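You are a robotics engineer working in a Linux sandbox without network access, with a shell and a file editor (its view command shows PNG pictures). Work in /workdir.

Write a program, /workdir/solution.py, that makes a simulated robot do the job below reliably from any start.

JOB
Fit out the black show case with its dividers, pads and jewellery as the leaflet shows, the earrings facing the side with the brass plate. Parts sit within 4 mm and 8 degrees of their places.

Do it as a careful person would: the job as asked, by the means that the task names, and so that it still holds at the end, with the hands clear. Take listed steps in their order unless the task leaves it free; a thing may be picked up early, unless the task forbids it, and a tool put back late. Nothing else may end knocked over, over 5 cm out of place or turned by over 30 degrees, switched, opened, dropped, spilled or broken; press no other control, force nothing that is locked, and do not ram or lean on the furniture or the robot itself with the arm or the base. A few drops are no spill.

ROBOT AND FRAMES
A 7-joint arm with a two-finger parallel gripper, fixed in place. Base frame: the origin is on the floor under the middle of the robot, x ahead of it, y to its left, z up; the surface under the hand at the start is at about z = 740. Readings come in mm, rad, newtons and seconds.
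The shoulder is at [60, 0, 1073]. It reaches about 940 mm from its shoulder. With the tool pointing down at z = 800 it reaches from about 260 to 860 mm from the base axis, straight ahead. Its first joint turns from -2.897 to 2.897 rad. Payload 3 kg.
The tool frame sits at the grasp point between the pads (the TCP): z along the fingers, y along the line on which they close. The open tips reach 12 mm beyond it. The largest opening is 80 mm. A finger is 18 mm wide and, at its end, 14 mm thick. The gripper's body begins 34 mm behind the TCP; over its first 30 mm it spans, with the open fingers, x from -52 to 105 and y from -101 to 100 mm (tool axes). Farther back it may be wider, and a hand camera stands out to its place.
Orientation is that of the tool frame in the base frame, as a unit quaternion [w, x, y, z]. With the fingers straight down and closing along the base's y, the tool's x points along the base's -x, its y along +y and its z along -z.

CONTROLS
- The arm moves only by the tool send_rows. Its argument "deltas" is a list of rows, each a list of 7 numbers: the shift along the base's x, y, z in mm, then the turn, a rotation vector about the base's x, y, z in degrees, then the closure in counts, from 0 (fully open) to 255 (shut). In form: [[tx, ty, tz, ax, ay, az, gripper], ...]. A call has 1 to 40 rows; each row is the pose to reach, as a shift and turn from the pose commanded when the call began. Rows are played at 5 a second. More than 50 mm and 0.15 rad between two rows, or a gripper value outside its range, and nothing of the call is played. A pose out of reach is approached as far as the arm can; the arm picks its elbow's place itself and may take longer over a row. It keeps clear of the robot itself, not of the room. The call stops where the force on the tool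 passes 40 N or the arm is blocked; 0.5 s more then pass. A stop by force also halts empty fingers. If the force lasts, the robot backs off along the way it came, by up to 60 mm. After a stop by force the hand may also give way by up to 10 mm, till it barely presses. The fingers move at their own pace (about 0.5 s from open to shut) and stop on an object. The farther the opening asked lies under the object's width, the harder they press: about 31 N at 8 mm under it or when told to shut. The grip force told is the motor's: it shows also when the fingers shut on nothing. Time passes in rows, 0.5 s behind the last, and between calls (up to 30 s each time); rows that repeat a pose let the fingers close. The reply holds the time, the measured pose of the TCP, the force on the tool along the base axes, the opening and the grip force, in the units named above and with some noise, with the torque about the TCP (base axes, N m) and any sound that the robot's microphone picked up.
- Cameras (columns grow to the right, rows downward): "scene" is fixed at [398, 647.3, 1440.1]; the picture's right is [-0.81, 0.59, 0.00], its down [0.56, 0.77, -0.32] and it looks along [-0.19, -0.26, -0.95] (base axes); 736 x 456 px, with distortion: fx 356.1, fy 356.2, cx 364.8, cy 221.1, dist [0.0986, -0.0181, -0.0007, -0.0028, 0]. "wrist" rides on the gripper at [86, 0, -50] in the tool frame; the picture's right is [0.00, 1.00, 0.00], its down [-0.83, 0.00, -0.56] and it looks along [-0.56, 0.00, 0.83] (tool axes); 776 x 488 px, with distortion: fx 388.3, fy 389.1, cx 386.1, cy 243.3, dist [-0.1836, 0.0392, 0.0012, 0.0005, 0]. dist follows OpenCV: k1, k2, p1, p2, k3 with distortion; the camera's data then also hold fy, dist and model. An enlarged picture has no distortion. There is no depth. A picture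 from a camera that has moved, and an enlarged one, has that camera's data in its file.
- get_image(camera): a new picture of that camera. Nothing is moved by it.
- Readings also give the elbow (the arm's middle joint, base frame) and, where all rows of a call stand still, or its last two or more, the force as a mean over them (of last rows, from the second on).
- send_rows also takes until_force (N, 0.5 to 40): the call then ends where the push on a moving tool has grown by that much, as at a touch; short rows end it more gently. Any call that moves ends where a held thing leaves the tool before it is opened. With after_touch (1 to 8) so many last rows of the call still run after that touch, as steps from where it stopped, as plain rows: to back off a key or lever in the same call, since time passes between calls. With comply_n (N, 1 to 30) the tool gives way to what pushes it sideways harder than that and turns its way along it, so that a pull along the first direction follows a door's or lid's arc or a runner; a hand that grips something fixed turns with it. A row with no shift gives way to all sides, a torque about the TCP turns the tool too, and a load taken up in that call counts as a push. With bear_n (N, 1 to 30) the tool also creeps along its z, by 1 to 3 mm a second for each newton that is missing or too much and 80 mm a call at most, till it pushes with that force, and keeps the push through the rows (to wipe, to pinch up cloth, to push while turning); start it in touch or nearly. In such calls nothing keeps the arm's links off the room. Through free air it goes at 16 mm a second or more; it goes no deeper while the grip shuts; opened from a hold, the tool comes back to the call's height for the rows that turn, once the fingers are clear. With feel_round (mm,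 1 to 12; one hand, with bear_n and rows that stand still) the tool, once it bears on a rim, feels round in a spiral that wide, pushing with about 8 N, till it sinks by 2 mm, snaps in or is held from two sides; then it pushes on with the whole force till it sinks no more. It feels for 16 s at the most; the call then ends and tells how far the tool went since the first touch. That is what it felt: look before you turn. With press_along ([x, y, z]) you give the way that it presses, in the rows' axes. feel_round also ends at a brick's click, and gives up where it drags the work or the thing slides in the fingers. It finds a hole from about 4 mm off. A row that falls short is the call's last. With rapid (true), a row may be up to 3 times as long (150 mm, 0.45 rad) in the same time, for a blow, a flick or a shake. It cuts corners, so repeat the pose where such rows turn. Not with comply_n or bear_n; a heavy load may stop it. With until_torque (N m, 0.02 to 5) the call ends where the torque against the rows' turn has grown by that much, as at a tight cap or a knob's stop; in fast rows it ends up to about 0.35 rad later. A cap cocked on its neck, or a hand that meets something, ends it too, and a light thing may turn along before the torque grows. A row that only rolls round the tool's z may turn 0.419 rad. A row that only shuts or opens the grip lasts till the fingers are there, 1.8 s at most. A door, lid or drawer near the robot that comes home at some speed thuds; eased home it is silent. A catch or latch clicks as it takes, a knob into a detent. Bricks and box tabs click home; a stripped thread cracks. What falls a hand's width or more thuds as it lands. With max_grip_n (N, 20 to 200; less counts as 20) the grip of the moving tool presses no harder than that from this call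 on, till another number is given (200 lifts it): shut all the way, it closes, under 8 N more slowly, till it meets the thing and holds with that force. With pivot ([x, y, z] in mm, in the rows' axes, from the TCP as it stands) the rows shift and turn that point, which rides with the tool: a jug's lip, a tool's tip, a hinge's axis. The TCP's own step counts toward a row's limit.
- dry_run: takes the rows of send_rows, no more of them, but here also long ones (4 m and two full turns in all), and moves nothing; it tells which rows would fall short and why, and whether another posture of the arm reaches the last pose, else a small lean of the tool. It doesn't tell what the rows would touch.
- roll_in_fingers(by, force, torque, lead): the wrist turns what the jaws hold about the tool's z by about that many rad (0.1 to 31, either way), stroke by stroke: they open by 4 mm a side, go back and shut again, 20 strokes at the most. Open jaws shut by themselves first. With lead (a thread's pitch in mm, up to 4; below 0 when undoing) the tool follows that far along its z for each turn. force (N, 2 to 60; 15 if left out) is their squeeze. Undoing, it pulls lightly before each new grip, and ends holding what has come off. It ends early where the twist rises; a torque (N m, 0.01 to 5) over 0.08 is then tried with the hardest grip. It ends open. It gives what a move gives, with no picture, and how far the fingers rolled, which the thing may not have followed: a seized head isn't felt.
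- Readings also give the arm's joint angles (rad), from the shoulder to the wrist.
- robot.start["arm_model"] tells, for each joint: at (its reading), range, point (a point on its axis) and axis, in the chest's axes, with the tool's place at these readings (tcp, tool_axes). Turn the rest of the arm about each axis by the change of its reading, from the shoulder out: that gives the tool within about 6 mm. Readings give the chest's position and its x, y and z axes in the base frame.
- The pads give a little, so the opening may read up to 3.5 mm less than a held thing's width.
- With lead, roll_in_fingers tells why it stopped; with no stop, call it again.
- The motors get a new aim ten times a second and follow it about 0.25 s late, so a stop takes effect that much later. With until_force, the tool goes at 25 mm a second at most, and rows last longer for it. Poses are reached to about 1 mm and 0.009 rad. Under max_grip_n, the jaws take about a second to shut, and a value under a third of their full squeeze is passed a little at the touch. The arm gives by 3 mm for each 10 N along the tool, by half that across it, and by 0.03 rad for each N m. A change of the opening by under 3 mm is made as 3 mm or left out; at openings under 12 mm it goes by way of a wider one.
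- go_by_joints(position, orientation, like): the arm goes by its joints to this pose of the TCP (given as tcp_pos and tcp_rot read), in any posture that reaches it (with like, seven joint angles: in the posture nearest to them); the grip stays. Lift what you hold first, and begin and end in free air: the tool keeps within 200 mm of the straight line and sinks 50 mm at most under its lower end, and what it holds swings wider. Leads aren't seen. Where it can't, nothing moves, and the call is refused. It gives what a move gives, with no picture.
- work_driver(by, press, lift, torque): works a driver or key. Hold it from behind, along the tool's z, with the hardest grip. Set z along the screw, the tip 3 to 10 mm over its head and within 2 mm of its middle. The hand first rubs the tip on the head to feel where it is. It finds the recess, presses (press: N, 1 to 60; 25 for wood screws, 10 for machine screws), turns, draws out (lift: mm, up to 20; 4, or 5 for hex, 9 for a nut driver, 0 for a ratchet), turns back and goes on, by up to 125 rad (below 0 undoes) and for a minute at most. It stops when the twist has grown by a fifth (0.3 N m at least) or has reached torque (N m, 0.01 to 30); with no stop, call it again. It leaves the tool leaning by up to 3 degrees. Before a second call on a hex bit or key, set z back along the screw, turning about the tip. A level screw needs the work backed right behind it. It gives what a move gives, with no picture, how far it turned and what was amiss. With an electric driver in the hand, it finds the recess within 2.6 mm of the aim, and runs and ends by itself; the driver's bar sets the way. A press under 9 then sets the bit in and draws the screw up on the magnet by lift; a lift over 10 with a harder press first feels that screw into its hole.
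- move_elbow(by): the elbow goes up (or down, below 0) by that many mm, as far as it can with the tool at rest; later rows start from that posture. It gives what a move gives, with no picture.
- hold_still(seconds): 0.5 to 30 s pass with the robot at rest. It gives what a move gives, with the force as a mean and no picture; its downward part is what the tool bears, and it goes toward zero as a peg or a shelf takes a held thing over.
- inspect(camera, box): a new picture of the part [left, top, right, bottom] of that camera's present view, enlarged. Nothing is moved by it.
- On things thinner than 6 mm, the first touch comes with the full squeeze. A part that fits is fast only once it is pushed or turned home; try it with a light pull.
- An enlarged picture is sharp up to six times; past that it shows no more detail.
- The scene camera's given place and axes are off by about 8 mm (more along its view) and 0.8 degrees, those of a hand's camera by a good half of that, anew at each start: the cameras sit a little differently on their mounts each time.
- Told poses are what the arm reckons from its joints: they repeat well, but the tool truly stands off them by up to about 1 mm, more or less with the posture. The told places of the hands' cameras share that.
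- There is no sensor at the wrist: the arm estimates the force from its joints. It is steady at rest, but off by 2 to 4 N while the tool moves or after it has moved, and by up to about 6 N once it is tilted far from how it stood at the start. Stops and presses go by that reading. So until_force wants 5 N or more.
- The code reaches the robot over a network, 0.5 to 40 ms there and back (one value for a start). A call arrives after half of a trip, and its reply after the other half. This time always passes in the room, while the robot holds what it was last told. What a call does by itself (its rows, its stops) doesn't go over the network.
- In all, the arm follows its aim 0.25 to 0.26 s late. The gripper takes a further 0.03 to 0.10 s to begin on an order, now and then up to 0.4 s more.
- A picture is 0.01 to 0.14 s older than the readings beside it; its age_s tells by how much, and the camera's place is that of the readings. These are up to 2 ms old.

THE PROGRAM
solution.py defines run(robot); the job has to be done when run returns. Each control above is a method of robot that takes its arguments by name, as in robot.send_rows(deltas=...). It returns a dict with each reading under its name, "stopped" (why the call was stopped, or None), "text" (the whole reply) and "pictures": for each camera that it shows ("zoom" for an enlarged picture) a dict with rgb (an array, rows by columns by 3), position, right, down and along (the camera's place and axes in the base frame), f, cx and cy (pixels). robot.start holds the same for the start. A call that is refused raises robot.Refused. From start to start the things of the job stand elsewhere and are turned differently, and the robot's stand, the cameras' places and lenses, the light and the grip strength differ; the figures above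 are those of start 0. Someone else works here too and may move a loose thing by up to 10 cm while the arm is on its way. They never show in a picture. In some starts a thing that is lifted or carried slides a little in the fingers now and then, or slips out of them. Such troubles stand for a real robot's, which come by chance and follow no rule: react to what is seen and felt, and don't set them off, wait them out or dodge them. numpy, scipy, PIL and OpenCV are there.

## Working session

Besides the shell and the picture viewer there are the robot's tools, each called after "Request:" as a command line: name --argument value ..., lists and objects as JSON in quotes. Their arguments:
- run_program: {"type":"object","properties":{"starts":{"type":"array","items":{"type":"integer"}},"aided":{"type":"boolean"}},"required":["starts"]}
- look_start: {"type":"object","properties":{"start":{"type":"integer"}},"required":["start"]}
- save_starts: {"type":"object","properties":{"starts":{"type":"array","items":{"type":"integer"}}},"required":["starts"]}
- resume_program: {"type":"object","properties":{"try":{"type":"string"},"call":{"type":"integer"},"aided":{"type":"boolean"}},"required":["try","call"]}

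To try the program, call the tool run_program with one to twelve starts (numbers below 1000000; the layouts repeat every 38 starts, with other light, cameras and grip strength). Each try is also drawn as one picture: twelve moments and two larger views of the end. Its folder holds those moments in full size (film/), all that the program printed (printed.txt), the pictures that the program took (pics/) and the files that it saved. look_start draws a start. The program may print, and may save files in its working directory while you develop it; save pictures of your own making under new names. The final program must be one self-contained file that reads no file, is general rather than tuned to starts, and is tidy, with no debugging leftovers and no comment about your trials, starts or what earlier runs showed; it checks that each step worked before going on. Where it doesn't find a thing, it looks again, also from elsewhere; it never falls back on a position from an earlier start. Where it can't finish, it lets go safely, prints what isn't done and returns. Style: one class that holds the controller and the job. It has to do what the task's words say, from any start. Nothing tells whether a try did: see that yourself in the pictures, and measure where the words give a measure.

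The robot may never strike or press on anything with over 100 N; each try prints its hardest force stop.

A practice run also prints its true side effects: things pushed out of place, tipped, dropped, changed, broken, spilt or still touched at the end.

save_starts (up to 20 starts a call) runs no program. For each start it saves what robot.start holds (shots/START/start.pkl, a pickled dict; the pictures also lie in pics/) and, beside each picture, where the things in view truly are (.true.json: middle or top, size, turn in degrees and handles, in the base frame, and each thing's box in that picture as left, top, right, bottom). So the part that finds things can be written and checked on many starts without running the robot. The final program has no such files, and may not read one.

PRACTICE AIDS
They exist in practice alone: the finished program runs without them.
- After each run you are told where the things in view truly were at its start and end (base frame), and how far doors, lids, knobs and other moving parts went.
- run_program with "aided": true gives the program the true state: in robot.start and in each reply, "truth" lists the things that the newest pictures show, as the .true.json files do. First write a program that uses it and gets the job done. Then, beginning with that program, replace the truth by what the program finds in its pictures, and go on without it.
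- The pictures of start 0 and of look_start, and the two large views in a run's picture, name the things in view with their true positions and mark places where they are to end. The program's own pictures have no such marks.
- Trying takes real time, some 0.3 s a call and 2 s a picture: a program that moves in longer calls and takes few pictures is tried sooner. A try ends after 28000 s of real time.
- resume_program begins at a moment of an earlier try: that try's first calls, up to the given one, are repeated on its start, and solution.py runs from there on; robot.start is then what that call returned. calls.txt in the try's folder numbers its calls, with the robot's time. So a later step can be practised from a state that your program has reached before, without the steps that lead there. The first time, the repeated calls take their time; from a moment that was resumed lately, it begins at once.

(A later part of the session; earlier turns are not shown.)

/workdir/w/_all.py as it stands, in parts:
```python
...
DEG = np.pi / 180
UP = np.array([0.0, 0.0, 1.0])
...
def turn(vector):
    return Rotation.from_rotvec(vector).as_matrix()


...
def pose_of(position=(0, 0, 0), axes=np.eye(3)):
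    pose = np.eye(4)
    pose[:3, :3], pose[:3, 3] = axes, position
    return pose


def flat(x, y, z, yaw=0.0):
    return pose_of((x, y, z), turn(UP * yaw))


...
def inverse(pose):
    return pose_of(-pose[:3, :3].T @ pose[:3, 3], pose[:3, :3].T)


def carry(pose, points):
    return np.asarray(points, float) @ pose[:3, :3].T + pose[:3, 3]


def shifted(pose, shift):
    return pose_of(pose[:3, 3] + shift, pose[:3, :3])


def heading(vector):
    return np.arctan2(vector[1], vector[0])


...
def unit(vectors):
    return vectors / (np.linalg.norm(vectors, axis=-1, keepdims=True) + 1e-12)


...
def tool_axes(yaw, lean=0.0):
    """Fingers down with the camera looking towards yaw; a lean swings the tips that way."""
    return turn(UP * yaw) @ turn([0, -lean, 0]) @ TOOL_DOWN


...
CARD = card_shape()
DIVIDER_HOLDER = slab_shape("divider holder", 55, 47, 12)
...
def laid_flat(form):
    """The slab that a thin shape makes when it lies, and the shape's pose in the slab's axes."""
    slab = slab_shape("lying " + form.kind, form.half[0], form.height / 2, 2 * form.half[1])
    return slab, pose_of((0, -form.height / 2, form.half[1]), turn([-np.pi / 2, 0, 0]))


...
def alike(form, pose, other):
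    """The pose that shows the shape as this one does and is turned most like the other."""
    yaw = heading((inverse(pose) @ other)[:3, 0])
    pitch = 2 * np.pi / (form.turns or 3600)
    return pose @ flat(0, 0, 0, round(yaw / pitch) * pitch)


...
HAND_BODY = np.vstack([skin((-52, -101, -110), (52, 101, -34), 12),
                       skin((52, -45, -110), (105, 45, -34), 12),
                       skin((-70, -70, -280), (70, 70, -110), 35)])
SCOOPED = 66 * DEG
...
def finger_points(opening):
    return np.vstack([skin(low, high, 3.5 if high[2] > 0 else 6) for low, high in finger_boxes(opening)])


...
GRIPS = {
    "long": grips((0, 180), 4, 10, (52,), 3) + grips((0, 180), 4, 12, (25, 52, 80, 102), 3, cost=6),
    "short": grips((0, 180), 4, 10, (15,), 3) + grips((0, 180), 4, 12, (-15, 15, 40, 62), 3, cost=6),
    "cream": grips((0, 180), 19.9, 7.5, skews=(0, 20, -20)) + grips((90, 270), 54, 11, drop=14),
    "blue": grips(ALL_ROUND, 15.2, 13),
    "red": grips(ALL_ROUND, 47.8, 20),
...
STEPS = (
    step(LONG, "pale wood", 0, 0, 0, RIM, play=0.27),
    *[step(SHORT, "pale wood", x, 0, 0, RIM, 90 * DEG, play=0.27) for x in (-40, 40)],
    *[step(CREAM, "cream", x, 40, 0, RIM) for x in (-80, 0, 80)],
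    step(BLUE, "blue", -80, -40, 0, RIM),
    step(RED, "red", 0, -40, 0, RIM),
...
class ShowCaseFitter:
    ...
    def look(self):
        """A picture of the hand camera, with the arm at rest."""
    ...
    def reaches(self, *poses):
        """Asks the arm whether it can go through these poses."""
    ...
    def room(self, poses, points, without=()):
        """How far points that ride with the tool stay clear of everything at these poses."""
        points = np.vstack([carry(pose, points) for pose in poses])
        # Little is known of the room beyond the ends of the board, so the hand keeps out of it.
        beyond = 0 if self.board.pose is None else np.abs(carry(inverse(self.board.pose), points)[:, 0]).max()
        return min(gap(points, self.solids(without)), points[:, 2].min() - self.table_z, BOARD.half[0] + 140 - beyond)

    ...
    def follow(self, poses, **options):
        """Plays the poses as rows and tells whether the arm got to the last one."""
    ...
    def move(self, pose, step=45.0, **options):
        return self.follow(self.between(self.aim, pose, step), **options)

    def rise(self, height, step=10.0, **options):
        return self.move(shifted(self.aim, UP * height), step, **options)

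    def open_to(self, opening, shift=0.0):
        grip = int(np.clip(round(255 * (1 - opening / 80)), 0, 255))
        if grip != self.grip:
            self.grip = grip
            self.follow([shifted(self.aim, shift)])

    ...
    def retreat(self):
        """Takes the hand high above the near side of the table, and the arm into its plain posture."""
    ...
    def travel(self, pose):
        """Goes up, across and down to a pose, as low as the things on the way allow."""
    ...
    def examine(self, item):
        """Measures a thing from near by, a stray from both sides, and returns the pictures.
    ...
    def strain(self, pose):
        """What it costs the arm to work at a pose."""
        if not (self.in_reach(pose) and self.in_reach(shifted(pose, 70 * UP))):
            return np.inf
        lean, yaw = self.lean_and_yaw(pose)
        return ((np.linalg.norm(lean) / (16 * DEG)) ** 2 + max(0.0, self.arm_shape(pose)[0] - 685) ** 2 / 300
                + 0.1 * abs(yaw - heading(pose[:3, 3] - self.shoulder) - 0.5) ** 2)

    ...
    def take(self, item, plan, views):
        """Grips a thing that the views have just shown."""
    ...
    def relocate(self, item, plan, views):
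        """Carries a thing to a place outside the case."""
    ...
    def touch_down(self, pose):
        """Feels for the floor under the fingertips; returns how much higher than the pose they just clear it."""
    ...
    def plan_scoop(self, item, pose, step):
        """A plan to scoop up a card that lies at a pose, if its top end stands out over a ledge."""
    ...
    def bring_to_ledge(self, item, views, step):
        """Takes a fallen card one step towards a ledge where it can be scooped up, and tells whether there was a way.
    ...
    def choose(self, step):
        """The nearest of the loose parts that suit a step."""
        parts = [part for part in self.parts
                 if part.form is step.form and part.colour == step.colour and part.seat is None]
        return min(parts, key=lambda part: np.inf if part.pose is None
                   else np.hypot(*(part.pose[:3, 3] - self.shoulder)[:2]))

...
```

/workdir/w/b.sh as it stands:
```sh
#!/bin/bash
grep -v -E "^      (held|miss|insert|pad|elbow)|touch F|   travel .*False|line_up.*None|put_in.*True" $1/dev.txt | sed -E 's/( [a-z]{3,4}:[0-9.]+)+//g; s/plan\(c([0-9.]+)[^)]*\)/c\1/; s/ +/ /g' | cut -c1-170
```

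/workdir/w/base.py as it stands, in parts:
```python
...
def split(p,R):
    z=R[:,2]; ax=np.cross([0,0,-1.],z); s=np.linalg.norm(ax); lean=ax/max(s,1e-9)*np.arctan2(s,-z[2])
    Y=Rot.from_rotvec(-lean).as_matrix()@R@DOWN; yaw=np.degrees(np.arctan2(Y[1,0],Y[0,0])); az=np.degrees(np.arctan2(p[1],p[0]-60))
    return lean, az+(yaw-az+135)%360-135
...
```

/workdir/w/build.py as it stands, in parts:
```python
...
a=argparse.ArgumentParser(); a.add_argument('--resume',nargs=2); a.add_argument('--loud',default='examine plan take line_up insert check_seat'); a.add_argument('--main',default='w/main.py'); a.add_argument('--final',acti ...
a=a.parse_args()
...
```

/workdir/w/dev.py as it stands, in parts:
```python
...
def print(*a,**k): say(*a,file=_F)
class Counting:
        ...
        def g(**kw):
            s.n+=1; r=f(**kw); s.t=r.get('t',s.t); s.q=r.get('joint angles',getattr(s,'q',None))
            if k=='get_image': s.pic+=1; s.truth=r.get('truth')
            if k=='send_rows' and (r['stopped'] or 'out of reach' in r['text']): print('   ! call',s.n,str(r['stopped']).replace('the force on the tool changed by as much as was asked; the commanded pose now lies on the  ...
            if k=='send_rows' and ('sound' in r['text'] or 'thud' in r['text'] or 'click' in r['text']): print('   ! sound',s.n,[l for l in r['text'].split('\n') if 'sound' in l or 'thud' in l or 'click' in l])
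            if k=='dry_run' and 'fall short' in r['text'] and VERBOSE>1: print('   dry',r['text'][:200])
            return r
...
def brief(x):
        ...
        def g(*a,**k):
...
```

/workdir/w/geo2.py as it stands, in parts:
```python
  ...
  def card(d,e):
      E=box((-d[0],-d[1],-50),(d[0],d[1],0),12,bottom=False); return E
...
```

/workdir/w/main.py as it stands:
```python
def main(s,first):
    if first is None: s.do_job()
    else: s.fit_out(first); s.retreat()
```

```bash
cd /workdir; cat w/build.py; cat w/dev.py; cat w/main_e6.py | head -70; cat w/ed.py
```

```text
import sys,glob,pickle,base64,argparse
a=argparse.ArgumentParser(); a.add_argument('--resume',nargs=2); a.add_argument('--loud',default='examine plan take line_up insert check_seat'); a.add_argument('--main',default='w/main.py'); a.add_argument('--final',action='store_true'); a.add_argument('-v',type=int,default=1); a.add_argument('--nokeep',action='store_true')
a=a.parse_args()
src=''.join(open(f).read() for f in sorted(glob.glob('/workdir/src/*.py')))
if not a.final:
    res=None
    if a.resume:
        L=pickle.load(open(f'/workdir/runs/{a.resume[0]}/log.pkl','rb')); i=int(a.resume[1]); n,st=L['steps'][i]
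        res=(n,i,base64.b64encode(pickle.dumps(st)).decode(),base64.b64encode(pickle.dumps(L['start'])).decode()); print('resume',a.resume[0],'call',n)
    src+=f'\nRESUME={res!r}\nLOUD={a.loud!r}\nVERBOSE={a.v}\nKEEP={not a.nokeep}\n'+open('/workdir/w/dev.py').read()+open('/workdir/'+a.main).read()
compile(src,'solution.py','exec'); open('/workdir/solution.py','w').write(src)


# ======== development harness
import pickle,base64,time,traceback
np.set_printoptions(precision=2,suppress=True,linewidth=200)
_F=open('dev.txt','w',buffering=1); say=print
def print(*a,**k): say(*a,file=_F)
class Counting:
    def __init__(s,robot,n0): s.r=robot; s.start=robot.start; s.Refused=robot.Refused; s.n=n0; s.t=robot.start.get('t',0); s.pic=0; s.truth=robot.start.get('truth')
    def __getattr__(s,k):
        f=getattr(s.r,k)
        def g(**kw):
            s.n+=1; r=f(**kw); s.t=r.get('t',s.t); s.q=r.get('joint angles',getattr(s,'q',None))
            if k=='get_image': s.pic+=1; s.truth=r.get('truth')
            if k=='send_rows' and (r['stopped'] or 'out of reach' in r['text']): print('   ! call',s.n,str(r['stopped']).replace('the force on the tool changed by as much as was asked; the commanded pose now lies on the row\'s line, as far along as the tool got','touch'),'F',r['force'],'open',r['grip_width'],'at',r['tcp_pos'],'' if r['stopped'] else r['text'][:300])
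            if k=='send_rows' and ('sound' in r['text'] or 'thud' in r['text'] or 'click' in r['text']): print('   ! sound',s.n,[l for l in r['text'].split('\n') if 'sound' in l or 'thud' in l or 'click' in l])
            if k=='dry_run' and 'fall short' in r['text'] and VERBOSE>1: print('   dry',r['text'][:200])
            return r
        return g
def state_of(s):
    return dict(gain=s.gain,mount=s.mount,told=s.told_mount,aim=s.aim,grip=s.grip,table_z=s.table_z,middle=s.middle,facing=s.facing,poses=[(x.pose,x.seat) for x in s.things],astray=[(x.astray,x.last) for x in s.things],held=None if s.held is None else [x is s.held for x in s.things].index(True),hold=s.hold,gripped=s.gripped,home=s.holder_home)
def set_state(s,d):
    s.mount,s.told_mount,s.aim,s.grip,s.table_z,s.middle,s.facing,s.hold,s.holder_home=[d[k] for k in 'mount told aim grip table_z middle facing hold home'.split()]
    for x,(p,q) in zip(s.things,d['poses']): x.pose,x.seat=p,q
    for x,(p,q) in zip(s.things,d.get('astray',[])): x.astray,x.last=p,q
    s.gain=d.get('gain',s.gain); s.gripped=d.get('gripped'); s.held=None if d['held'] is None else s.things[d['held']]
def brief(x):
    if isinstance(x,SimpleNamespace):
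        if hasattr(x,'name'): return x.name
        if hasattr(x,'image'): return 'view%d'%x.n
        if hasattr(x,'mouth'): return '%s/%s'%(x.form.kind,x.colour)
        if hasattr(x,'take'): return 'plan(c%.1f lean %.0f/%.0f yaw %.0f/%.0f open %.0f%s)'%(x.cost,tilt_of(x.take@pose_of(axes=TOOL_DOWN))/DEG,tilt_of(x.put@pose_of(axes=TOOL_DOWN))/DEG,heading(-x.take[:3,0])/DEG,heading(-x.put[:3,0])/DEG,x.opening,' drop%.0f'%x.drop*(x.drop>0))
        return 'ns'
    if isinstance(x,np.ndarray) and x.shape==(4,4): return 'P(%.1f %.1f %.1f y%.2f t%.1f)'%(*x[:3,3],heading(x[:3,0])/DEG,tilt_of(x)/DEG)
    if isinstance(x,(list,tuple)): return '['+','.join(brief(y) for y in x[:4])+']'
    if isinstance(x,(float,np.floating)): return '%.3g'%x
    return str(x)
def run(robot):
    R=Counting(robot,RESUME[0] if RESUME else 0)
    if RESUME:
        R.start=dict(pickle.loads(base64.b64decode(RESUME[3])),**{k:robot.start[k] for k in ('tcp_pos','tcp_rot','force','grip_width','stopped','elbow','joint angles')})
    s=ShowCaseFitter(R); LOG={'views':[],'fits':[],'steps':{}}; t0=time.time(); sup=[]
    if RESUME: set_state(s,pickle.loads(base64.b64decode(RESUME[2])))
    look=s.look
    def lk():
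        v=look(); v.n=len(LOG['views']); LOG['views'].append(dict(call=R.n,q=R.q,truth=R.truth,state=state_of(s),jpg=cv2.imencode('.jpg',((v.image/s.gain)[...,::-1]*255+.5).clip(0,255).astype(np.uint8),[cv2.IMWRITE_JPEG_QUALITY,97,cv2.IMWRITE_JPEG_SAMPLING_FACTOR,cv2.IMWRITE_JPEG_SAMPLING_FACTOR_444])[1] if KEEP else None,**{k:getattr(v,k) for k in ('tool','camera','focal','centre','dist','fingers')})); return v
    s.look=lk
    bf=globals()['best_fit']
    def bfit(views,form,*a,**k):
        r=bf(views,form,*a,**k); LOG['fits'].append(([v.n for v in views],form.kind,r[0],r[1])); sup.append('%s:%.2f'%(form.kind[:4],r[1])); return r
    globals()['best_fit']=bfit
    def wrap(name,always):
        f=getattr(s,name)
        def g(*a,**k):
            if name=='fit_part':
                i=[x is a[0] for x in STEPS].index(True); LOG['steps'].setdefault(i,(R.n,state_of(s))); print('== step',i,brief(a[0]),'call',R.n,'t %.0f real %.0f'%(R.t,time.time()-t0))
            n=len(sup); r=f(*a,**k)
            if always or r is None or r is False:
                extra=''
                if name=='refit_held': extra=brief(pose_of(axes=TOOL_DOWN)@s.hold)
                if name=='take': extra='open %.1f'%s.opening
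                if name=='insert': extra='F %s'%s.force
                print('  ',name,*[brief(x) for x in a if not isinstance(x,list)][:2],'->',brief(r),' '.join(sup[n:][-6:]),extra,'v%d'%(len(LOG['views'])-1))
            return r
        g.__name__=name; setattr(s,name,g)
    for name in LOUD.split():
        if hasattr(s,name): wrap(name,True)
    for name in 'fit_part travel view_of refit refit_case refit_held refit_base is_there examine seek_case take line_up'.split():
        if name not in LOUD.split(): wrap(name,False)
    s.dev=lambda *a: print('     ',*[brief(x) if not (isinstance(x,np.ndarray) and x.shape!=(4,4)) else str(x.ravel()) for x in a])
    try: main(s,RESUME[1] if RESUME else None)
    except Exception as e: traceback.print_exc(file=_F); say('EXC',repr(e))
    finally:
        print('end t %.0f real %.0f'%(R.t,time.time()-t0)); say('seated',sum(p.seat is not None for p in s.parts),'real %.0f'%(time.time()-t0))
        LOG['start']={k:(v if k!='pictures' else {'wrist':{a:b for a,b in v['wrist'].items() if a!='rgb'}}) for k,v in R.start.items() if k not in ('text','truth')}
        pickle.dump(LOG,open('log.pkl','wb'))
def tr(s,key,near=None):
    s.look(); ts=[t for t in s.robot.truth if key in t['name']]
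    return ts[0] if ts else None
def fmt(s,t): return None if t is None else (carry(inverse(s.board.pose),t['centre']).round(1),round(t['yaw']-heading(s.board.pose[:3,0])/DEG),t['tilt'],t['foot_top_z'])
def lay(s,place,tilt):
    item=s.held; p=place@pose_of((0,0,1.0),turn([tilt,0,0]))@inverse(s.hold)
    s.travel(shifted(p,20*UP)); s.move(p,3,until_force=6); s.held=None; s.open_to(78); s.robot.hold_still(seconds=1); s.rise(50); item.pose=None
def see(s,key,p):
    s.view_of(p,200,[s.facing],range(22,60,4),s.things); t=tr(s,key,p); print(key,fmt(s,t)); return t
def cu(s,t):
    u=turn(UP*(t['yaw']+90)*DEG)[:,0]; return np.r_[t['centre'][:2],s.table_z+9],u*-np.sign(u@s.board.pose[:3,1])
def main(s,first):
    B=s.board.pose; bx,by=B[:3,0],B[:3,1]
    for st,key,X in ((STEPS[14],'teal',200),(STEPS[15],'pink',-230)):
        place=B@flat(X,-20,9,np.pi)
        item=s.choose(st); v=s.examine(item); plan=s.plan(item,[place]); s.take(item,plan,v); s.rise(14,3); lay(s,place,-25*DEG)
        for yaw,lean in ((0,0),(90,0),(0,16)):
            t=see(s,key,carry(B,(X,-50,9))); c,u=cu(s,t)
            if abs(t['tilt']-90)>3: break
            p=min((pose_of(c+3*u+UP*(2+9*np.sin(lean*DEG))-12*R[:,2],R) for R in (tool_axes(heading(u)+yaw*DEG+k,lean*DEG) for k in (0,np.pi))),key=s.strain)
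            s.open_to(54); s.travel(shifted(p,12*UP)); s.move(shifted(p,-5*UP),1.5,until_force=5); s.note(s.robot.hold_still(seconds=.5)); dz=s.tool[2,3]-p[2,3]
            s.move(shifted(p,UP*(dz+.3))); s.open_to(20); w=s.opening; s.rise(20,4); print('  pinch',yaw,lean,'dz %.1f'%dz,w,s.opening,fmt(s,tr(s,key)))
            s.rise(-20,4); s.open_to(70); s.rise(40)
    key='black e'; X=330; place=B@flat(X,-20,9,0)
    item=s.choose(STEPS[13]); v=s.examine(item); plan=s.plan(item,[place]); s.take(item,plan,v); s.rise(14,3); lay(s,place,25*DEG)
    for T,X in ((28,330),(32,300),(24,350),(28,270)):
        t=see(s,key,carry(B,(X,-70,9))); c,u=cu(s,t)
        g=carry(B,(X,-170-16+32,9)); w=unit(g-c)
        k=min((1,-1),key=lambda k:s.strain(pose_of(c+12*UP,tool_axes(heading(u)+k*np.pi/2))))
        def P(p,d,h=0): return pose_of(p+(12+h)*UP,tool_axes(heading(d)+k*np.pi/2))
        s.open_to(79); s.travel(P(c,u,15)); s.move(P(c,u,2),3); s.open_to(66); h=2
        s.move(P(c,w,h),8); s.move(P(g,w,h),8); s.move(P(g,-by,h),8); s.open_to(79); s.rise(40)
        t=see(s,key,g); c,u=cu(s,t); F=c-32*u
        def Q(tip,tt,W=79):
            R=turn(np.cross(UP,u)*tt)@tool_axes(heading(u)+k*np.pi/2); z=R[:,2]; cl=-np.cos(tt)*u+np.sin(tt)*UP
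            return pose_of(tip+W/2*cl-12*z,R)
        tt=T*DEG; low=14.5*np.sin(tt)-9+.7; p0=Q(F+72*u+low*UP,tt); s.travel(shifted(p0,25*UP))
        s.move(shifted(p0,-4*UP),1.5,until_force=5); s.note(s.robot.hold_still(seconds=.5)); dz=s.tool[2,3]-p0[2,3]; print('  dz',dz,s.force,np.round(s.joints,2))
        low+=dz+.2; d=(3-low)/np.cos(tt)
        def C(e,t_,W=79,d=d): return Q(e-d*(np.cos(t_)*UP+np.sin(t_)*u),t_,W)
        def E(f): return F+u*(64*np.cos(f)-4-14*min(f/.3,1))+UP*(64*np.sin(f)+3)
        def TT(f): return np.interp(f,(0,.07,.2,.5,1.15),(tt,43*DEG,50*DEG,50*DEG,24*DEG))
        fs=np.r_[np.linspace(0,.07,5)[1:],np.linspace(.07,.3,6)[1:],np.linspace(.3,1.15,12)[1:]]
        s.follow([Q(F+72*u+low*UP,tt)]*2+[C(E(0)+j*u,tt) for j in (6,4,2,0)]+[C(E(f),TT(f)) for f in fs]+[C(E(1.15),24*DEG,d=d+j) for j in (3,6)])
        t=tr(s,key); print('  up',T,'d %.1f'%d,fmt(s,t),carry(inverse(s.tool),t['centre']))
        rows=[]
        for W in list(range(73,10,-6))+[0,0]:
            s.grip=int(255*(1-W/80)); p=C(E(1.15),24*DEG,min(79,max(W+6,7)),d+6); rows+=s.rows([p])
        s.note(s.robot.send_rows(deltas=rows)); s.aim=p
        t=tr(s,key); print('  shut',s.opening,fmt(s,t),carry(inverse(s.tool),t['centre']))
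        if s.opening>.5:
            s.rise(20); t=tr(s,key); print('  lifted',s.opening,fmt(s,t),carry(inverse(s.tool),t['centre']))
            s.move(shifted(s.aim,70*by),20); s.rise(-20,4); s.open_to(79); s.move(shifted(s.aim,-30*by),6)
        s.rise(50)
def sub(path,a,b,n=1):
    path='/workdir/src/'+{'a':'a_geometry.py','b':'b_vision.py','c':'c_arm.py','d':'d_find.py','e':'e_job.py'}.get(path,path)
    s=open(path).read(); assert s.count(a)>=1,(path,a); open(path,'w').write(s.replace(a,b) if n==0 else s.replace(a,b,n))
def method(path,name,text):
    import re
    path='/workdir/src/'+{'a':'a_geometry.py','b':'b_vision.py','c':'c_arm.py','d':'d_find.py','e':'e_job.py'}.get(path,path)
    s=open(path).read(); m=re.search(r'^( *)def %s\('%name,s,re.M); ind=m.group(1)
    e=re.compile(r'\n\n+(?= {0,%d}\S)'%len(ind)).search(s,m.end())
    end=e.start()+1 if e else len(s)
    open(path,'w').write(s[:m.start()]+(text.strip('\n')+'\n' if text.strip() else '')+s[end+(0 if text.strip() else 1):])
```

```bash
cd /workdir; python - <<'E'
s=open('w/build.py').read()
s=s.replace("i=int(a.resume[1]); n,st=L['steps'][i]","r=a.resume[1].split(':'); i=int(r[0]); n,st=L['steps'][i] if len(r)==1 else (L['views'][int(r[1])]['call'],L['views'][int(r[1])]['state'])")
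open('w/build.py','w').write(s)
E
cat > w/main_e7.py <<'E'
def tr(s,key):
    s.look(); ts=[t for t in s.robot.truth if key in t['name']]
    return ts[0] if ts else None
def fmt(s,t): return None if t is None else (carry(inverse(s.board.pose),t['centre']).round(1),round(t['yaw']-heading(s.board.pose[:3,0])/DEG),t['tilt'],t['foot_top_z'])
def main(s,first):
    step=STEPS[15]; item=s.choose(step); v=s.examine(item); print(brief(item.pose),fmt(s,tr(s,'pink')))
    plan=s.plan_scoop(item,item.pose,step)
    s.open_to(79); h=s.touch_down(plan.path[0]); print('h',h)
    path=[shifted(p,h*UP) for p in plan.path]
    s.follow(path[:1]*2)
    for i in range(0,len(path),2):
        s.follow(path[i:i+2]); t=tr(s,'pink'); print(i,fmt(s,t),t and carry(inverse(s.tool),t['centre']),'lag',(inverse(s.tool)@s.aim)[:3,3],s.force,'v',s.robot.pic-1)
    down = -np.sign(s.aim[2, 1]) * s.aim[:3, 1]
    for opening in range(70, 0, -9):
        s.open_to(opening if opening > 12 else 0, 4.5 * down); t=tr(s,'pink'); print(opening,s.opening,fmt(s,t),t and carry(inverse(s.tool),t['centre']))
E
python w/build.py --resume 031_start251 15:86 --main w/main_e7.py
```

```text
resume 031_start251 call 848
```

Request:
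resume_program --try "031_start251" --call 848 --aided true

```text
start 251: the program ran to its end; ended at 1500 s after 67 calls; force stops 0; side effects: none; picture: runs/032_start251/film.png
truly, at the start (base frame, mm): black show case middle [527.0, 406.0, 764.0], turned -45.0 degrees; long divider middle [429.0, 306.0, 765.0], turned -45.0 degrees; short divider middle [404.0, 282.0, 765.0], turned -45.0 degrees; short divider middle [379.0, 257.0, 765.0], turned -45.0 degrees; cream slotted pad middle [445.0, 596.0, 758.0], turned -41.0 degrees; pink earring card middle [818.0, 180.0, 785.0], turned -45.0 degrees; cream slotted pad middle [340.0, 656.0, 758.0], turned -45.0 degrees; black earring card middle [698.0, 300.0, 785.0], turned -45.0 degrees; cream slotted pad middle [346.0, 480.0, 758.0], turned 135.0 degrees; teal earring card middle [758.0, 240.0, 785.0], turned -45.0 degrees; blue finger pad middle [283.0, 560.0, 770.0], turned -73.0 degrees; gold band ring middle [225.0, 452.0, 753.0], turned 173.0 degrees; narrow gold bangle middle [145.0, 547.0, 755.0], turned -171.0 degrees; blue finger pad middle [623.0, 218.0, 770.0], turned -45.0 degrees; silver band ring middle [736.0, 168.0, 753.0], turned 96.0 degrees; narrow silver bangle middle [509.0, 87.0, 754.0], turned -101.0 degrees
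truly, at the end (base frame, mm): black show case middle [527.0, 406.0, 764.0], turned -45.0 degrees; long divider middle [527.0, 406.0, 766.0], turned -45.0 degrees; short divider middle [555.0, 378.0, 766.0], turned -135.0 degrees; short divider middle [499.0, 434.0, 766.0], turned -135.0 degrees; cream slotted pad middle [555.0, 435.0, 764.0], turned -45.0 degrees; pink earring card middle [824.0, 174.0, 785.0], turned -45.0 degrees; cream slotted pad middle [612.0, 378.0, 764.0], turned 135.0 degrees; black earring card middle [542.0, 445.0, 798.0], turned -44.0 degrees; cream slotted pad middle [498.0, 491.0, 764.0], turned 135.0 degrees; teal earring card middle [608.0, 377.0, 794.0], turned -45.0 degrees; blue finger pad middle [442.0, 434.0, 776.0], turned -45.0 degrees; gold band ring middle [443.0, 434.0, 764.0], turned 157.0 degrees; narrow gold bangle middle [498.0, 378.0, 778.0], turned 159.0 degrees; blue finger pad middle [555.0, 321.0, 776.0], turned -45.0 degrees; silver band ring middle [556.0, 322.0, 764.0], turned 96.0 degrees; narrow silver bangle middle [498.0, 377.0, 766.0], turned -88.0 degrees
EXC AttributeError("'NoneType' object has no attribute 'path'")
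seated 14 real 168
```

```bash
cd /workdir; cat > w/main_e7.py <<'E'
def tr(s,key):
    s.look(); ts=[t for t in s.robot.truth if key in t['name']]
    return ts[0] if ts else None
def fmt(s,t): return None if t is None else (carry(inverse(s.board.pose),t['centre']).round(1),round(t['yaw']-heading(s.board.pose[:3,0])/DEG),t['tilt'],t['foot_top_z'])
def lay(s,place,tilt):
    item=s.held; p=place@pose_of((0,0,1.0),turn([tilt,0,0]))@inverse(s.hold)
    s.travel(shifted(p,20*UP)); s.move(p,3,until_force=6); s.held=None; s.open_to(78); s.robot.hold_still(seconds=1); s.rise(50); item.pose=None; item.astray=True; item.last=place[:3,3]
def main(s,first):
    B=s.board.pose; step=STEPS[15]; key='pink'; place=B@flat(-230,-20,9,np.pi)
    item=s.choose(step); v=s.examine(item); plan=s.plan(item,[place]); s.take(item,plan,v); s.rise(14,3); lay(s,place,-25*DEG)
    v=s.examine(item); print(brief(item.pose),fmt(s,tr(s,key)))
    s.bring_to_ledge(item,v,step); v=s.examine(item); print(brief(item.pose),fmt(s,tr(s,key)))
    plan=s.plan_scoop(item,item.pose,step); LOGN=s.robot.pic; print('mark',s.robot.pic-1,s.robot.n)
    s.open_to(79); h=s.touch_down(plan.path[0]); print('h',h)
    path=[shifted(p,h*UP) for p in plan.path]
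    s.follow(path[:1]*2)
    for i in range(0,len(path),2):
        s.follow(path[i:i+2]); t=tr(s,'pink'); print(i,fmt(s,t),t and carry(inverse(s.tool),t['centre']),'lag',(inverse(s.tool)@s.aim)[:3,3],s.force,'v',s.robot.pic-1)
    down = -np.sign(s.aim[2, 1]) * s.aim[:3, 1]
    for opening in range(70, 0, -9):
        s.open_to(opening if opening > 12 else 0, 4.5 * down); t=tr(s,'pink'); print(opening,s.opening,fmt(s,t),t and carry(inverse(s.tool),t['centre']))
E
python w/build.py --resume 022_start251 13 --main w/main_e7.py --loud "take scoop bring_to_ledge relocate"
```

```text
resume 022_start251 call 389
```

Request:
resume_program --try "022_start251" --call 389 --aided true

```text
start 251: the program ran to its end; ended at 713 s after 152 calls; force stops 0; side effects: none; picture: runs/033_start251/film.png
truly, at the start (base frame, mm): black show case middle [527.0, 406.0, 764.0], turned -45.0 degrees; long divider middle [429.0, 306.0, 765.0], turned -45.0 degrees; short divider middle [404.0, 282.0, 765.0], turned -45.0 degrees; short divider middle [379.0, 257.0, 765.0], turned -45.0 degrees; cream slotted pad middle [445.0, 596.0, 758.0], turned -41.0 degrees; pink earring card middle [818.0, 180.0, 785.0], turned -45.0 degrees; cream slotted pad middle [340.0, 656.0, 758.0], turned -45.0 degrees; black earring card middle [698.0, 300.0, 785.0], turned -45.0 degrees; cream slotted pad middle [346.0, 480.0, 758.0], turned 135.0 degrees; teal earring card middle [758.0, 240.0, 785.0], turned -45.0 degrees; blue finger pad middle [283.0, 560.0, 770.0], turned -73.0 degrees; gold band ring middle [225.0, 452.0, 753.0], turned 173.0 degrees; narrow gold bangle middle [145.0, 547.0, 755.0], turned -171.0 degrees; blue finger pad middle [623.0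, 218.0, 770.0], turned -45.0 degrees; silver band ring middle [736.0, 168.0, 753.0], turned 96.0 degrees; narrow silver bangle middle [509.0, 87.0, 754.0], turned -101.0 degrees
truly, at the end (base frame, mm): black show case middle [527.0, 406.0, 764.0], turned -45.0 degrees; long divider middle [527.0, 406.0, 766.0], turned -45.0 degrees; short divider middle [555.0, 378.0, 766.0], turned -135.0 degrees; short divider middle [499.0, 434.0, 766.0], turned -135.0 degrees; cream slotted pad middle [555.0, 435.0, 764.0], turned -45.0 degrees; pink earring card middle [384.0, 299.0, 764.0], turned 44.0 degrees; cream slotted pad middle [612.0, 378.0, 764.0], turned 135.0 degrees; black earring card middle [698.0, 300.0, 785.0], turned -45.0 degrees; cream slotted pad middle [498.0, 491.0, 764.0], turned 135.0 degrees; teal earring card middle [758.0, 240.0, 785.0], turned -45.0 degrees; blue finger pad middle [442.0, 434.0, 776.0], turned -45.0 degrees; gold band ring middle [443.0, 434.0, 764.0], turned 157.0 degrees; narrow gold bangle middle [498.0, 378.0, 778.0], turned 159.0 degrees; blue finger pad middle [555.0, 321.0, 776.0], turned -45.0 degrees; silver band ring middle [556.0, 322.0, 764.0], turned 96.0 degrees; narrow silver bangle middle [498.0, 377.0, 766.0], turned -88.0 degrees
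seated 13 real 141
```

```bash
cd /workdir; w/b.sh runs/033_start251
```

```text
 take pink card c1.0 -> True open 1.0 v1
P(304.9 509.6 749.0 y134.74 t90.0) (array([-231.1, -50.5, 13.3]), 180, 90, [749.0, 754.0])
 take pink card c0.3 -> True open 30.7 v9
 relocate pink card c0.3 -> True v9
 bring_to_ledge pink card card/pink -> True v9
P(396.8 285.5 760.8 y44.40 t89.8) (array([ -39.6, -112.3, 25.4]), 89, 90, [761.0, 766.0])
mark 12 470
 touch 0.407
h 0.40710367520887303
0 (array([ -39.6, -112.3, 25.4]), 89, 90, [761.0, 766.0]) [ 0.49 6.02 20.58] lag [-0.08 -0.05 -0.65] [-0.5 -0.3 1.1] v 13
2 (array([ -37.5, -111.6, 25.4]), 89, 90, [761.0, 766.0]) [-0.16 9.24 18.76] lag [-0.02 -0.28 -0.64] [-0.4 0.8 0.8] v 14
4 (array([ -33.2, -111.6, 25.4]), 89, 90, [761.0, 766.0]) [-0.49 10.05 22.46] lag [-0.28 0.38 -0.61] [ 0. -0.2 -0.4] v 15
6 (array([ -30.4, -111.6, 25.4]), 90, 90, [761.0, 766.0]) [-0.59 12.69 28.48] lag [-0.31 0.16 -0.76] [ 0.5 -1.1 0.6] v 16
8 (array([ -27.6, -111.6, 25.4]), 89, 90, [761.0, 766.0]) [-0.72 18.55 34.3 ] lag [-0.31 0.29 -0.24] [ 0.7 -0.1 0. ] v 17
10 (array([ -26.9, -112.3, 25.4]), 89, 90, [761.0, 766.0]) [ 0.69 27.59 35.97] lag [ 0.21 -0.13 -0.51] [ 0.8 -0.3 0.8] v 18
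12 (array([ -26.2, -111.6, 25.4]), 89, 90, [761.0, 766.0]) [-1.01 35.84 35.98] lag [-0.79 0.49 -0.31] [-0.3 -0.3 -0.5] v 19
14 (array([ -26.2, -111.6, 25.4]), 89, 90, [761.0, 766.0]) [-0.38 44.53 38.71] lag [-0.18 -0.2 -0.74] [ 0.5 -0.7 0.7] v 20
16 (array([ -26.2, -111.6, 25.4]), 89, 90, [761.0, 766.0]) [-0.24 52.21 41.57] lag [ 0.04 0.08 -0.31] [1.4 0.5 0. ] v 21
18 (array([ -26.2, -111.6, 25.4]), 89, 90, [761.0, 766.0]) [-0.45 58.62 44.78] lag [-0.42 0.66 -0.32] [0.5 0.5 0.1] v 22
20 (array([ -26.2, -111.6, 25.4]), 89, 90, [761.0, 766.0]) [-0.28 64.2 47.82] lag [-0.24 0.35 -0.2 ] [-0.9 0.8 1.3] v 23
22 (array([ -26.2, -111.6, 25.4]), 89, 90, [761.0, 766.0]) [-1.16 69.28 51.62] lag [-0.69 0.3 -0.02] [-0.1 -0.7 0.8] v 24
24 (array([ -26.2, -111.6, 25.4]), 89, 90, [761.0, 766.0]) [-0.61 71.91 50.4 ] lag [-0.26 0.48 -0.08] [ 0.5 -0.8 0.6] v 25
26 (array([ -26.2, -111.6, 25.4]), 89, 90, [761.0, 766.0]) [-0.64 71.86 47.36] lag [-0.32 0.44 -0.12] [ 0.2 -0.3 1.3] v 26
70 69.8 (array([ -26.2, -111.6, 25.4]), 89, 90, [761.0, 766.0]) [-0.47 67.59 47.28]
61 60.6 (array([ -26.2, -111.6, 25.4]), 89, 90, [761.0, 766.0]) [-0.88 63.08 47.1 ]
52 51.7 (array([ -26.2, -111.6, 25.4]), 89, 90, [761.0, 766.0]) [-0.22 58.55 46.71]
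43 42.7 (array([ -26.2, -111.6, 25.4]), 89, 90, [761.0, 766.0]) [-0.53 53.77 47.4 ]
34 33.8 (array([ -26.2, -111.6, 25.4]), 89, 90, [761.0, 766.0]) [-0.57 49.42 47.35]
25 24.6 (array([ -26.2, -111.6, 25.4]), 89, 90, [761.0, 766.0]) [-1.12 45.05 47.1 ]
16 15.7 (array([ -26.2, -111.6, 25.4]), 89, 90, [761.0, 766.0]) [-0.38 40.52 46.8 ]
7 0.0 (array([ -26.2, -111.6, 25.4]), 89, 90, [761.0, 766.0]) [-0.93 35.8 47.47]
end t 713 real 141
```

```bash
cd /workdir; cat > w/main_e8.py <<'E'
def tr(s,key):
    s.look(); ts=[t for t in s.robot.truth if key in t['name']]
    return ts[0] if ts else None
def fmt(s,t): return None if t is None else (carry(inverse(s.board.pose),t['centre']).round(1),round(t['yaw']-heading(s.board.pose[:3,0])/DEG),t['tilt'],t['foot_top_z'])
def lay(s,place,tilt):
    item=s.held; p=place@pose_of((0,0,1.0),turn([tilt,0,0]))@inverse(s.hold)
    s.travel(shifted(p,20*UP)); s.move(p,3,until_force=6); s.held=None; s.open_to(78); s.robot.hold_still(seconds=1); s.rise(50); item.pose=None; item.astray=True; item.last=place[:3,3]
def scoop2(card,side,t0,d,off,push):
    out = unit(card[:3, 2] * (1, 1, 0)); a0=np.arcsin(card[2,2])
    hinge, foot = np.cross(UP, out), carry(card, (off, 0, 0)) - UP
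    def tool(angle, slid, depth=d):
        tilt = min(np.interp(angle-a0, (0, 0.07, 0.2), (t0,max(t0,43),50)),np.interp(angle,(0.5, SCOOPED),(50,24))) * DEG
        axes = turn(hinge * tilt) @ tool_axes(heading(out) + side * np.pi / 2)
        edge = foot - slid * out + turn(-hinge * angle) @ out * CARD.height
        return pose_of(edge + axes @ (0, side * 39.5, depth - 12), axes)
    angles = np.r_[np.linspace(a0, a0+0.07, 5), np.linspace(a0+0.07, a0+0.3, 6)[1:], np.linspace(a0+0.3, SCOOPED, 10)[1:]]
    return [tool(a0, slid) for slid in (-9, -4, -1, 2)] + [tool(a, 4 + push * min((a-a0) / 0.3, 1)) for a in angles]+[tool(SCOOPED, 4+push, depth) for depth in (7.5, 10.5)]
def main(s,first):
    B=s.board.pose; step=STEPS[15]; key='pink'; place=B@flat(-230,-20,9,np.pi); within=laid_flat(CARD)[1]
    item=s.choose(step); v=s.examine(item); plan=s.plan(item,[place]); s.take(item,plan,v); s.rise(14,3); lay(s,place,-25*DEG)
    s.examine(s.divider_holder); H=alike(DIVIDER_HOLDER,s.divider_holder.pose,B); print('gap',carry(inverse(H),carry(s.case.pose,(0,-88.85,0))))
    a=np.arcsin(12/40)
    V={'front':(H@flat(0,0,12,np.pi)@flat(0,47-16,0)@within,47,7,0,14),
       'corner':(H@flat(54,47+40*np.cos(a)-3,0,np.pi)@pose_of((0,0,1),turn([a-np.pi/2,0,0])),40,6,-17,4),
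       'corner2':(H@flat(-55-40*np.cos(a),-46,0,-np.pi/2)@pose_of((0,0,1),turn([a-np.pi/2,0,0])),36,6,17,14)}
    for name,(goal,t0,d,off,push) in V.items():
        item.astray=True; v=s.examine(item); plan=s.plan(item,[goal],ways=GRIPS['earrings'])
        if plan is None: print(name,'no plan'); continue
        s.relocate(item,plan,v); v=s.examine(item); print('==',name,brief(goal),brief(item.pose),fmt(s,tr(s,key)))
        ps=[scoop2(item.pose,side,t0,d,off,push) for side in (1,-1)]
        for p in ps: print('  room',s.room(p,finger_points(79),[item]),s.room(p,HAND_BODY,[item]),s.reaches(shifted(p[0],25*UP),*p[::3]))
        ps=[p for p in ps if s.room(p,finger_points(79),[item])>-1.5 and s.room(p,HAND_BODY,[item])>.5 and s.reaches(shifted(p[0],25*UP),*p[::3])]
        if not ps: continue
        path=min(ps,key=lambda p:s.strain(p[-1]))
        s.open_to(79); h=s.touch_down(path[0]); print('h',h)
        path=[shifted(p,h*UP) for p in path]; s.follow(path[:1]*2)
        for i in range(0,len(path),4):
            s.follow(path[i:i+4]); t=tr(s,'pink'); print(i,fmt(s,t),t and carry(inverse(s.tool),t['centre']))
        down = -np.sign(s.aim[2, 1]) * s.aim[:3, 1]
        for opening in range(70, 0, -9): s.open_to(opening if opening > 12 else 0, 4.5 * down)
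        t=tr(s,'pink'); print('shut',s.opening,fmt(s,t),t and carry(inverse(s.tool),t['centre']))
        if s.opening>.5:
            s.held=item; s.hold=inverse(min(GRIPS['card'][::11],key=lambda g:(s.tool@inverse(g.pose))[2,1]).pose); s.rise(60); s.move(pose_of(s.aim[:3,3],tool_axes(heading(-s.aim[:3,0])))); lay(s,place,-25*DEG)
        else: s.rise(50)
        s.retreat()
E
python w/build.py --resume 022_start251 13 --main w/main_e8.py --loud "take scoop bring_to_ledge relocate"
```

```text
resume 022_start251 call 389
```

Request:
resume_program --try "022_start251" --call 389 --aided true

```text
start 251: the program ran to its end; ended at 741 s after 111 calls; force stops 0; side effects: none; picture: runs/034_start251/film.png
truly, at the start (base frame, mm): black show case middle [527.0, 406.0, 764.0], turned -45.0 degrees; long divider middle [429.0, 306.0, 765.0], turned -45.0 degrees; short divider middle [404.0, 282.0, 765.0], turned -45.0 degrees; short divider middle [379.0, 257.0, 765.0], turned -45.0 degrees; cream slotted pad middle [445.0, 596.0, 758.0], turned -41.0 degrees; pink earring card middle [818.0, 180.0, 785.0], turned -45.0 degrees; cream slotted pad middle [340.0, 656.0, 758.0], turned -45.0 degrees; black earring card middle [698.0, 300.0, 785.0], turned -45.0 degrees; cream slotted pad middle [346.0, 480.0, 758.0], turned 135.0 degrees; teal earring card middle [758.0, 240.0, 785.0], turned -45.0 degrees; blue finger pad middle [283.0, 560.0, 770.0], turned -73.0 degrees; gold band ring middle [225.0, 452.0, 753.0], turned 173.0 degrees; narrow gold bangle middle [145.0, 547.0, 755.0], turned -171.0 degrees; blue finger pad middle [623.0, 218.0, 770.0], turned -45.0 degrees; silver band ring middle [736.0, 168.0, 753.0],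 turned 96.0 degrees; narrow silver bangle middle [509.0, 87.0, 754.0], turned -101.0 degrees
truly, at the end (base frame, mm): black show case middle [527.0, 406.0, 764.0], turned -45.0 degrees; long divider middle [527.0, 406.0, 766.0], turned -45.0 degrees; short divider middle [555.0, 378.0, 766.0], turned -135.0 degrees; short divider middle [499.0, 434.0, 766.0], turned -135.0 degrees; cream slotted pad middle [555.0, 435.0, 764.0], turned -45.0 degrees; pink earring card middle [325.0, 294.0, 761.0], turned -136.0 degrees; cream slotted pad middle [612.0, 378.0, 764.0], turned 135.0 degrees; black earring card middle [698.0, 300.0, 785.0], turned -45.0 degrees; cream slotted pad middle [498.0, 491.0, 764.0], turned 135.0 degrees; teal earring card middle [758.0, 240.0, 785.0], turned -45.0 degrees; blue finger pad middle [442.0, 434.0, 776.0], turned -45.0 degrees; gold band ring middle [443.0, 434.0, 764.0], turned 157.0 degrees; narrow gold bangle middle [498.0, 378.0, 778.0], turned 159.0 degrees; blue finger pad middle [555.0, 321.0, 776.0], turned -45.0 degrees; silver band ring middle [556.0, 322.0, 764.0], turned 96.0 degrees; narrow silver bangle middle [498.0, 377.0, 766.0], turned -88.0 degrees
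seated 13 real 166
```

```bash
cd /workdir; w/b.sh runs/034_start251
```

```text
 take pink card c1.0 -> True open 1.0 v1
gap [-1.18 87.25 0.28]
 take pink card c0.3 -> False open 44.0 v11
 relocate pink card c0.3 -> False v11
== front P(403.0 281.7 760.7 y134.47 t90.0) P(304.8 509.8 748.9 y134.77 t90.1) (array([-231.8, -49.8, 13.3]), 180, 90, [749.0, 754.0])
 room -6.564262088172654 -9.565961501344873 False
 room -6.564262088172654 -9.565961501344873 True
corner no plan
 take pink card c12.0 -> True open 30.7 v19
 relocate pink card c12.0 -> True v19
== corner2 P(304.2 315.3 748.7 y-135.53 t72.5) P(304.6 315.2 748.9 y-135.89 t72.9) (array([ -64.4, -156.8, 22.4]), -91, 72, [749.0, 773.0])
 room 5.702458272780291 -2.3504198454750167 True
 room 5.702458272780291 -2.3504198454750167 True
end t 741 real 166
```

```bash
cd /workdir; python - <<'E'
s=open('w/main_e8.py').read()
a=s.index('def scoop2'); b=s.index('def main')
s=s[:a]+'''def scoop2(s,item,side,d,off,push):
    card=item.pose; out = unit(card[:3, 2] * (1, 1, 0)); a0=np.arcsin(card[2,2])
    hinge, foot = np.cross(UP, out), carry(card, (off, 0, 0)) - UP
    def tool(tilt, angle, slid, depth=d):
        axes = turn(hinge * tilt*DEG) @ tool_axes(heading(out) + side * np.pi / 2)
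        edge = foot - slid * out + turn(-hinge * angle) @ out * CARD.height
        return pose_of(edge + axes @ (0, side * 39.5, depth - 12), axes)
    angles = np.r_[np.linspace(a0, a0+0.07, 5), np.linspace(a0+0.07, a0+0.3, 6)[1:], np.linspace(a0+0.3, SCOOPED, 10)[1:]]
    keys=[(a0, slid) for slid in (-9, -4, -1, 2)] + [(a, 4 + push * min((a-a0) / 0.3, 1)) for a in angles]+[(SCOOPED, 4+push, depth) for depth in (7.5, 10.5)]
    F=finger_points(79)
    ts=np.array([next((t for t in np.arange(np.interp(k[0],(0.5, SCOOPED),(50,24)),20,-1.5) if s.room([tool(t,*k)],F,[item])>-.3 and s.room([tool(t,*k)],HAND_BODY,[item])>2.5),0) for k in keys])
    ts=(ts+4*np.abs(np.subtract.outer(*[np.arange(len(ts))]*2))).min(1); print('tilts',ts.round())
    return [tool(t,*k) for t,k in zip(ts,keys)]
'''+s[b:]
s=s.replace("ps=[scoop2(item.pose,side,t0,d,off,push) for side in (1,-1)]","ps=[scoop2(s,item,side,d,off,push) for side in (1,-1)]")
s=s.replace("        s.relocate(item,plan,v); v=s.examine(item);","        s.relocate(item,plan,v) or s.relocate(item,plan,s.examine(item)) or s.relocate(item,plan,s.examine(item)); v=s.examine(item);")
s=s.replace("       'corner':(H@flat(54,47+40*np.cos(a)-3,0,np.pi)@pose_of((0,0,1),turn([a-np.pi/2,0,0])),40,6,-17,4),\n","")
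s=s.replace("36,6,17,14)}","36,6,17,14)}\n    V['corner3']=(H@flat(55+40*np.cos(a),-46,0,np.pi/2)@pose_of((0,0,1),turn([a-np.pi/2,0,0])),36,6,-17,4)")
open('w/main_e8.py','w').write(s)
E
python w/build.py --resume 022_start251 13 --main w/main_e8.py --loud "take scoop bring_to_ledge relocate grips"
```

```text
resume 022_start251 call 389
```

Request:
resume_program --try "022_start251" --call 389 --aided true

```text
start 251: the program ran to its end; ended at 1025 s after 270 calls; force stops 0; side effects: none; picture: runs/035_start251/film.png
truly, at the start (base frame, mm): black show case middle [527.0, 406.0, 764.0], turned -45.0 degrees; long divider middle [429.0, 306.0, 765.0], turned -45.0 degrees; short divider middle [404.0, 282.0, 765.0], turned -45.0 degrees; short divider middle [379.0, 257.0, 765.0], turned -45.0 degrees; cream slotted pad middle [445.0, 596.0, 758.0], turned -41.0 degrees; pink earring card middle [818.0, 180.0, 785.0], turned -45.0 degrees; cream slotted pad middle [340.0, 656.0, 758.0], turned -45.0 degrees; black earring card middle [698.0, 300.0, 785.0], turned -45.0 degrees; cream slotted pad middle [346.0, 480.0, 758.0], turned 135.0 degrees; teal earring card middle [758.0, 240.0, 785.0], turned -45.0 degrees; blue finger pad middle [283.0, 560.0, 770.0], turned -73.0 degrees; gold band ring middle [225.0, 452.0, 753.0], turned 173.0 degrees; narrow gold bangle middle [145.0, 547.0, 755.0], turned -171.0 degrees; blue finger pad middle [623.0, 218.0, 770.0], turned -45.0 degrees; silver band ring middle [736.0, 168.0, 753.0], turned 96.0 degrees; narrow silver bangle middle [509.0, 87.0, 754.0], turned -101.0 degrees
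truly, at the end (base frame, mm): black show case middle [527.0, 406.0, 764.0], turned -45.0 degrees; long divider middle [527.0, 406.0, 766.0], turned -45.0 degrees; short divider middle [555.0, 378.0, 766.0], turned -135.0 degrees; short divider middle [499.0, 434.0, 766.0], turned -135.0 degrees; cream slotted pad middle [555.0, 435.0, 764.0], turned -45.0 degrees; pink earring card middle [384.0, 264.0, 764.0], turned 64.0 degrees; cream slotted pad middle [612.0, 378.0, 764.0], turned 135.0 degrees; black earring card middle [698.0, 300.0, 785.0], turned -45.0 degrees; cream slotted pad middle [498.0, 491.0, 764.0], turned 135.0 degrees; teal earring card middle [758.0, 240.0, 785.0], turned -45.0 degrees; blue finger pad middle [442.0, 434.0, 776.0], turned -45.0 degrees; gold band ring middle [443.0, 434.0, 764.0], turned 157.0 degrees; narrow gold bangle middle [498.0, 378.0, 778.0], turned 159.0 degrees; blue finger pad middle [555.0, 321.0, 776.0], turned -45.0 degrees; silver band ring middle [556.0, 322.0, 764.0], turned 96.0 degrees; narrow silver bangle middle [498.0, 377.0, 766.0], turned -88.0 degrees
seated 13 real 433
```

```bash
cd /workdir; w/b.sh runs/035_start251 | grep -v "grips.*True"
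```

```text
 take pink card c1.0 -> True open 1.0 v1
gap [-1.24 87.35 0.23]
 take pink card c0.3 -> True open 30.7 v8
 relocate pink card c0.3 -> True v8
== front P(402.9 281.6 760.7 y134.45 t90.0) P(401.8 281.9 760.7 y134.62 t89.9) (array([ -2.2, -142.7, 25.4]), 180, 90, [761.0, 766.0])
tilts [47. 47. 47. 47. 47. 47. 48. 48. 50. 50. 50. 50. 50. 50. 50. 50. 47. 43. 39. 35. 32. 28. 24. 24. 24.]
tilts [47. 47. 47. 47. 47. 47. 48. 48. 50. 50. 50. 50. 50. 50. 50. 50. 47. 43. 39. 35. 32. 28. 24. 24. 24.]
 room 1.5449951484496864 2.5407393688072943 False
 room 1.5449951484496864 2.5407393688072943 False
 take pink card c1.8 -> True open 30.7 v14
 relocate pink card c1.8 -> True v14
== corner2 P(304.2 315.2 748.6 y-135.55 t72.5) P(304.5 315.0 748.8 y-136.02 t72.9) (array([ -63.7, -156.1, 22.4]), -91, 72, [749.0, 773.0])
tilts [35. 35. 35. 35. 35. 36. 38. 38. 40. 41. 44. 45. 48. 46. 44. 41. 39. 36. 34. 31. 29. 26. 24. 24. 24.]
tilts [35. 35. 35. 35. 35. 36. 38. 38. 40. 41. 44. 45. 48. 46. 44. 41. 39. 36. 34. 31. 29. 26. 24. 24. 24.]
 room 5.7235857984179574 2.5427355065495476 True
 room 5.7235857984179574 2.5427355065495476 True
h 0.0
0 (array([ -64.4, -156.8, 22.4]), -91, 72, [749.0, 773.0]) [-16.8 -17.53 27.89]
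4 (array([ -69.4, -156.1, 23.4]), -93, 70, [749.0, 776.0]) [-17.59 -20.49 30.53]
8 (array([ -79.3, -154.6, 27.4]), -97, 61, [749.0, 784.0]) [-18.8 -28.7 34.87]
12 (array([ -85.6, -155.3, 33.4]), -101, 47, [749.0, 796.0]) [-18.48 -34.52 34.26]
16 (array([ -92. , -154.6, 38.4]), -103, 32, [749.0, 806.0]) [-19.09 -37.27 35.11]
20 (array([ -96.9, -153.9, 41.4]), -105, 21, [749.0, 811.0]) [-19.66 -39.81 33.66]
24 (array([ -96.2, -154.6, 41.4]), -106, 21, [749.0, 811.0]) [-18.86 -40. 30.29]
shut 1.0 (array([-101.9, -157.4, 42.4]), -94, 25, [748.0, 814.0]) [-15.43 1.83 31.84]
 ! call 533 None F [-0.4, -1.0, 0.7] open 78.1 at [299.1, 418.3, 943.1] t: 754.4
tcp_pos: [299.1, 418.3, 943.1]
tcp_rot: [0.081, 0.371, 0.903, 0.201]
force: [-0.4, -1.0, 0.7]
torque: [0.12, 0.1, 0.07]
grip_width: 78.1
gripper_force: 0.1
joint angles: [2.855, 0.335, -1.623, 2.646, 0.843, 0.175, 1.267]
elbow: [-13.0, 106.9, 1372.9]
out of reach, approached as far as the a
 retreat P(328.8 268.7 1039.1 y-134.97 t179.9) P(328.5 268.6 1038.9 y-134.99 t180.0) [0.77,-0.482,0.016,2.64]
 refit pink card 7 -> False v30
 take pink card c1.4 -> False open 44.0 v39
 relocate pink card c1.4 -> False v39
 take pink card c1.4 -> False open 44.0 v45
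 relocate pink card c1.4 -> False v45
 take pink card c1.4 -> True open 30.7 v48
 ! call 633 stopped in row 14: the held thing left the tool; the commanded pose is now the measured one F [-1.2, -0.3, 1.2] open 22.6 at [402.5, 227.3, 826.2] 
 grips c1.4 -> False v48
 relocate pink card c1.4 -> False v48
== corner3 P(434.6 182.2 748.7 y44.45 t72.5) P(412.5 250.3 761.2 y64.25 t90.2) (array([ -1.4, -136.4, 25.4]), 109, 90, [761.0, 766.0])
tilts [ 0. 0. 0. 0. 0. 0. 0. 0. 0. 0. 4. 8. 12. 16. 20. 24. 28. 32. 36. 35. 32. 28. 24. 24. 24.]
tilts [ 0. 0. 0. 0. 0. 0. 0. 0. 0. 0. 4. 8. 12. 16. 20. 24. 28. 32. 36. 35. 32. 28. 24. 24. 24.]
 room -5.448746788655171 22.121738979792326 False
 room -5.448746788655171 40.41620533277785 True
end t 1023 real 433
```

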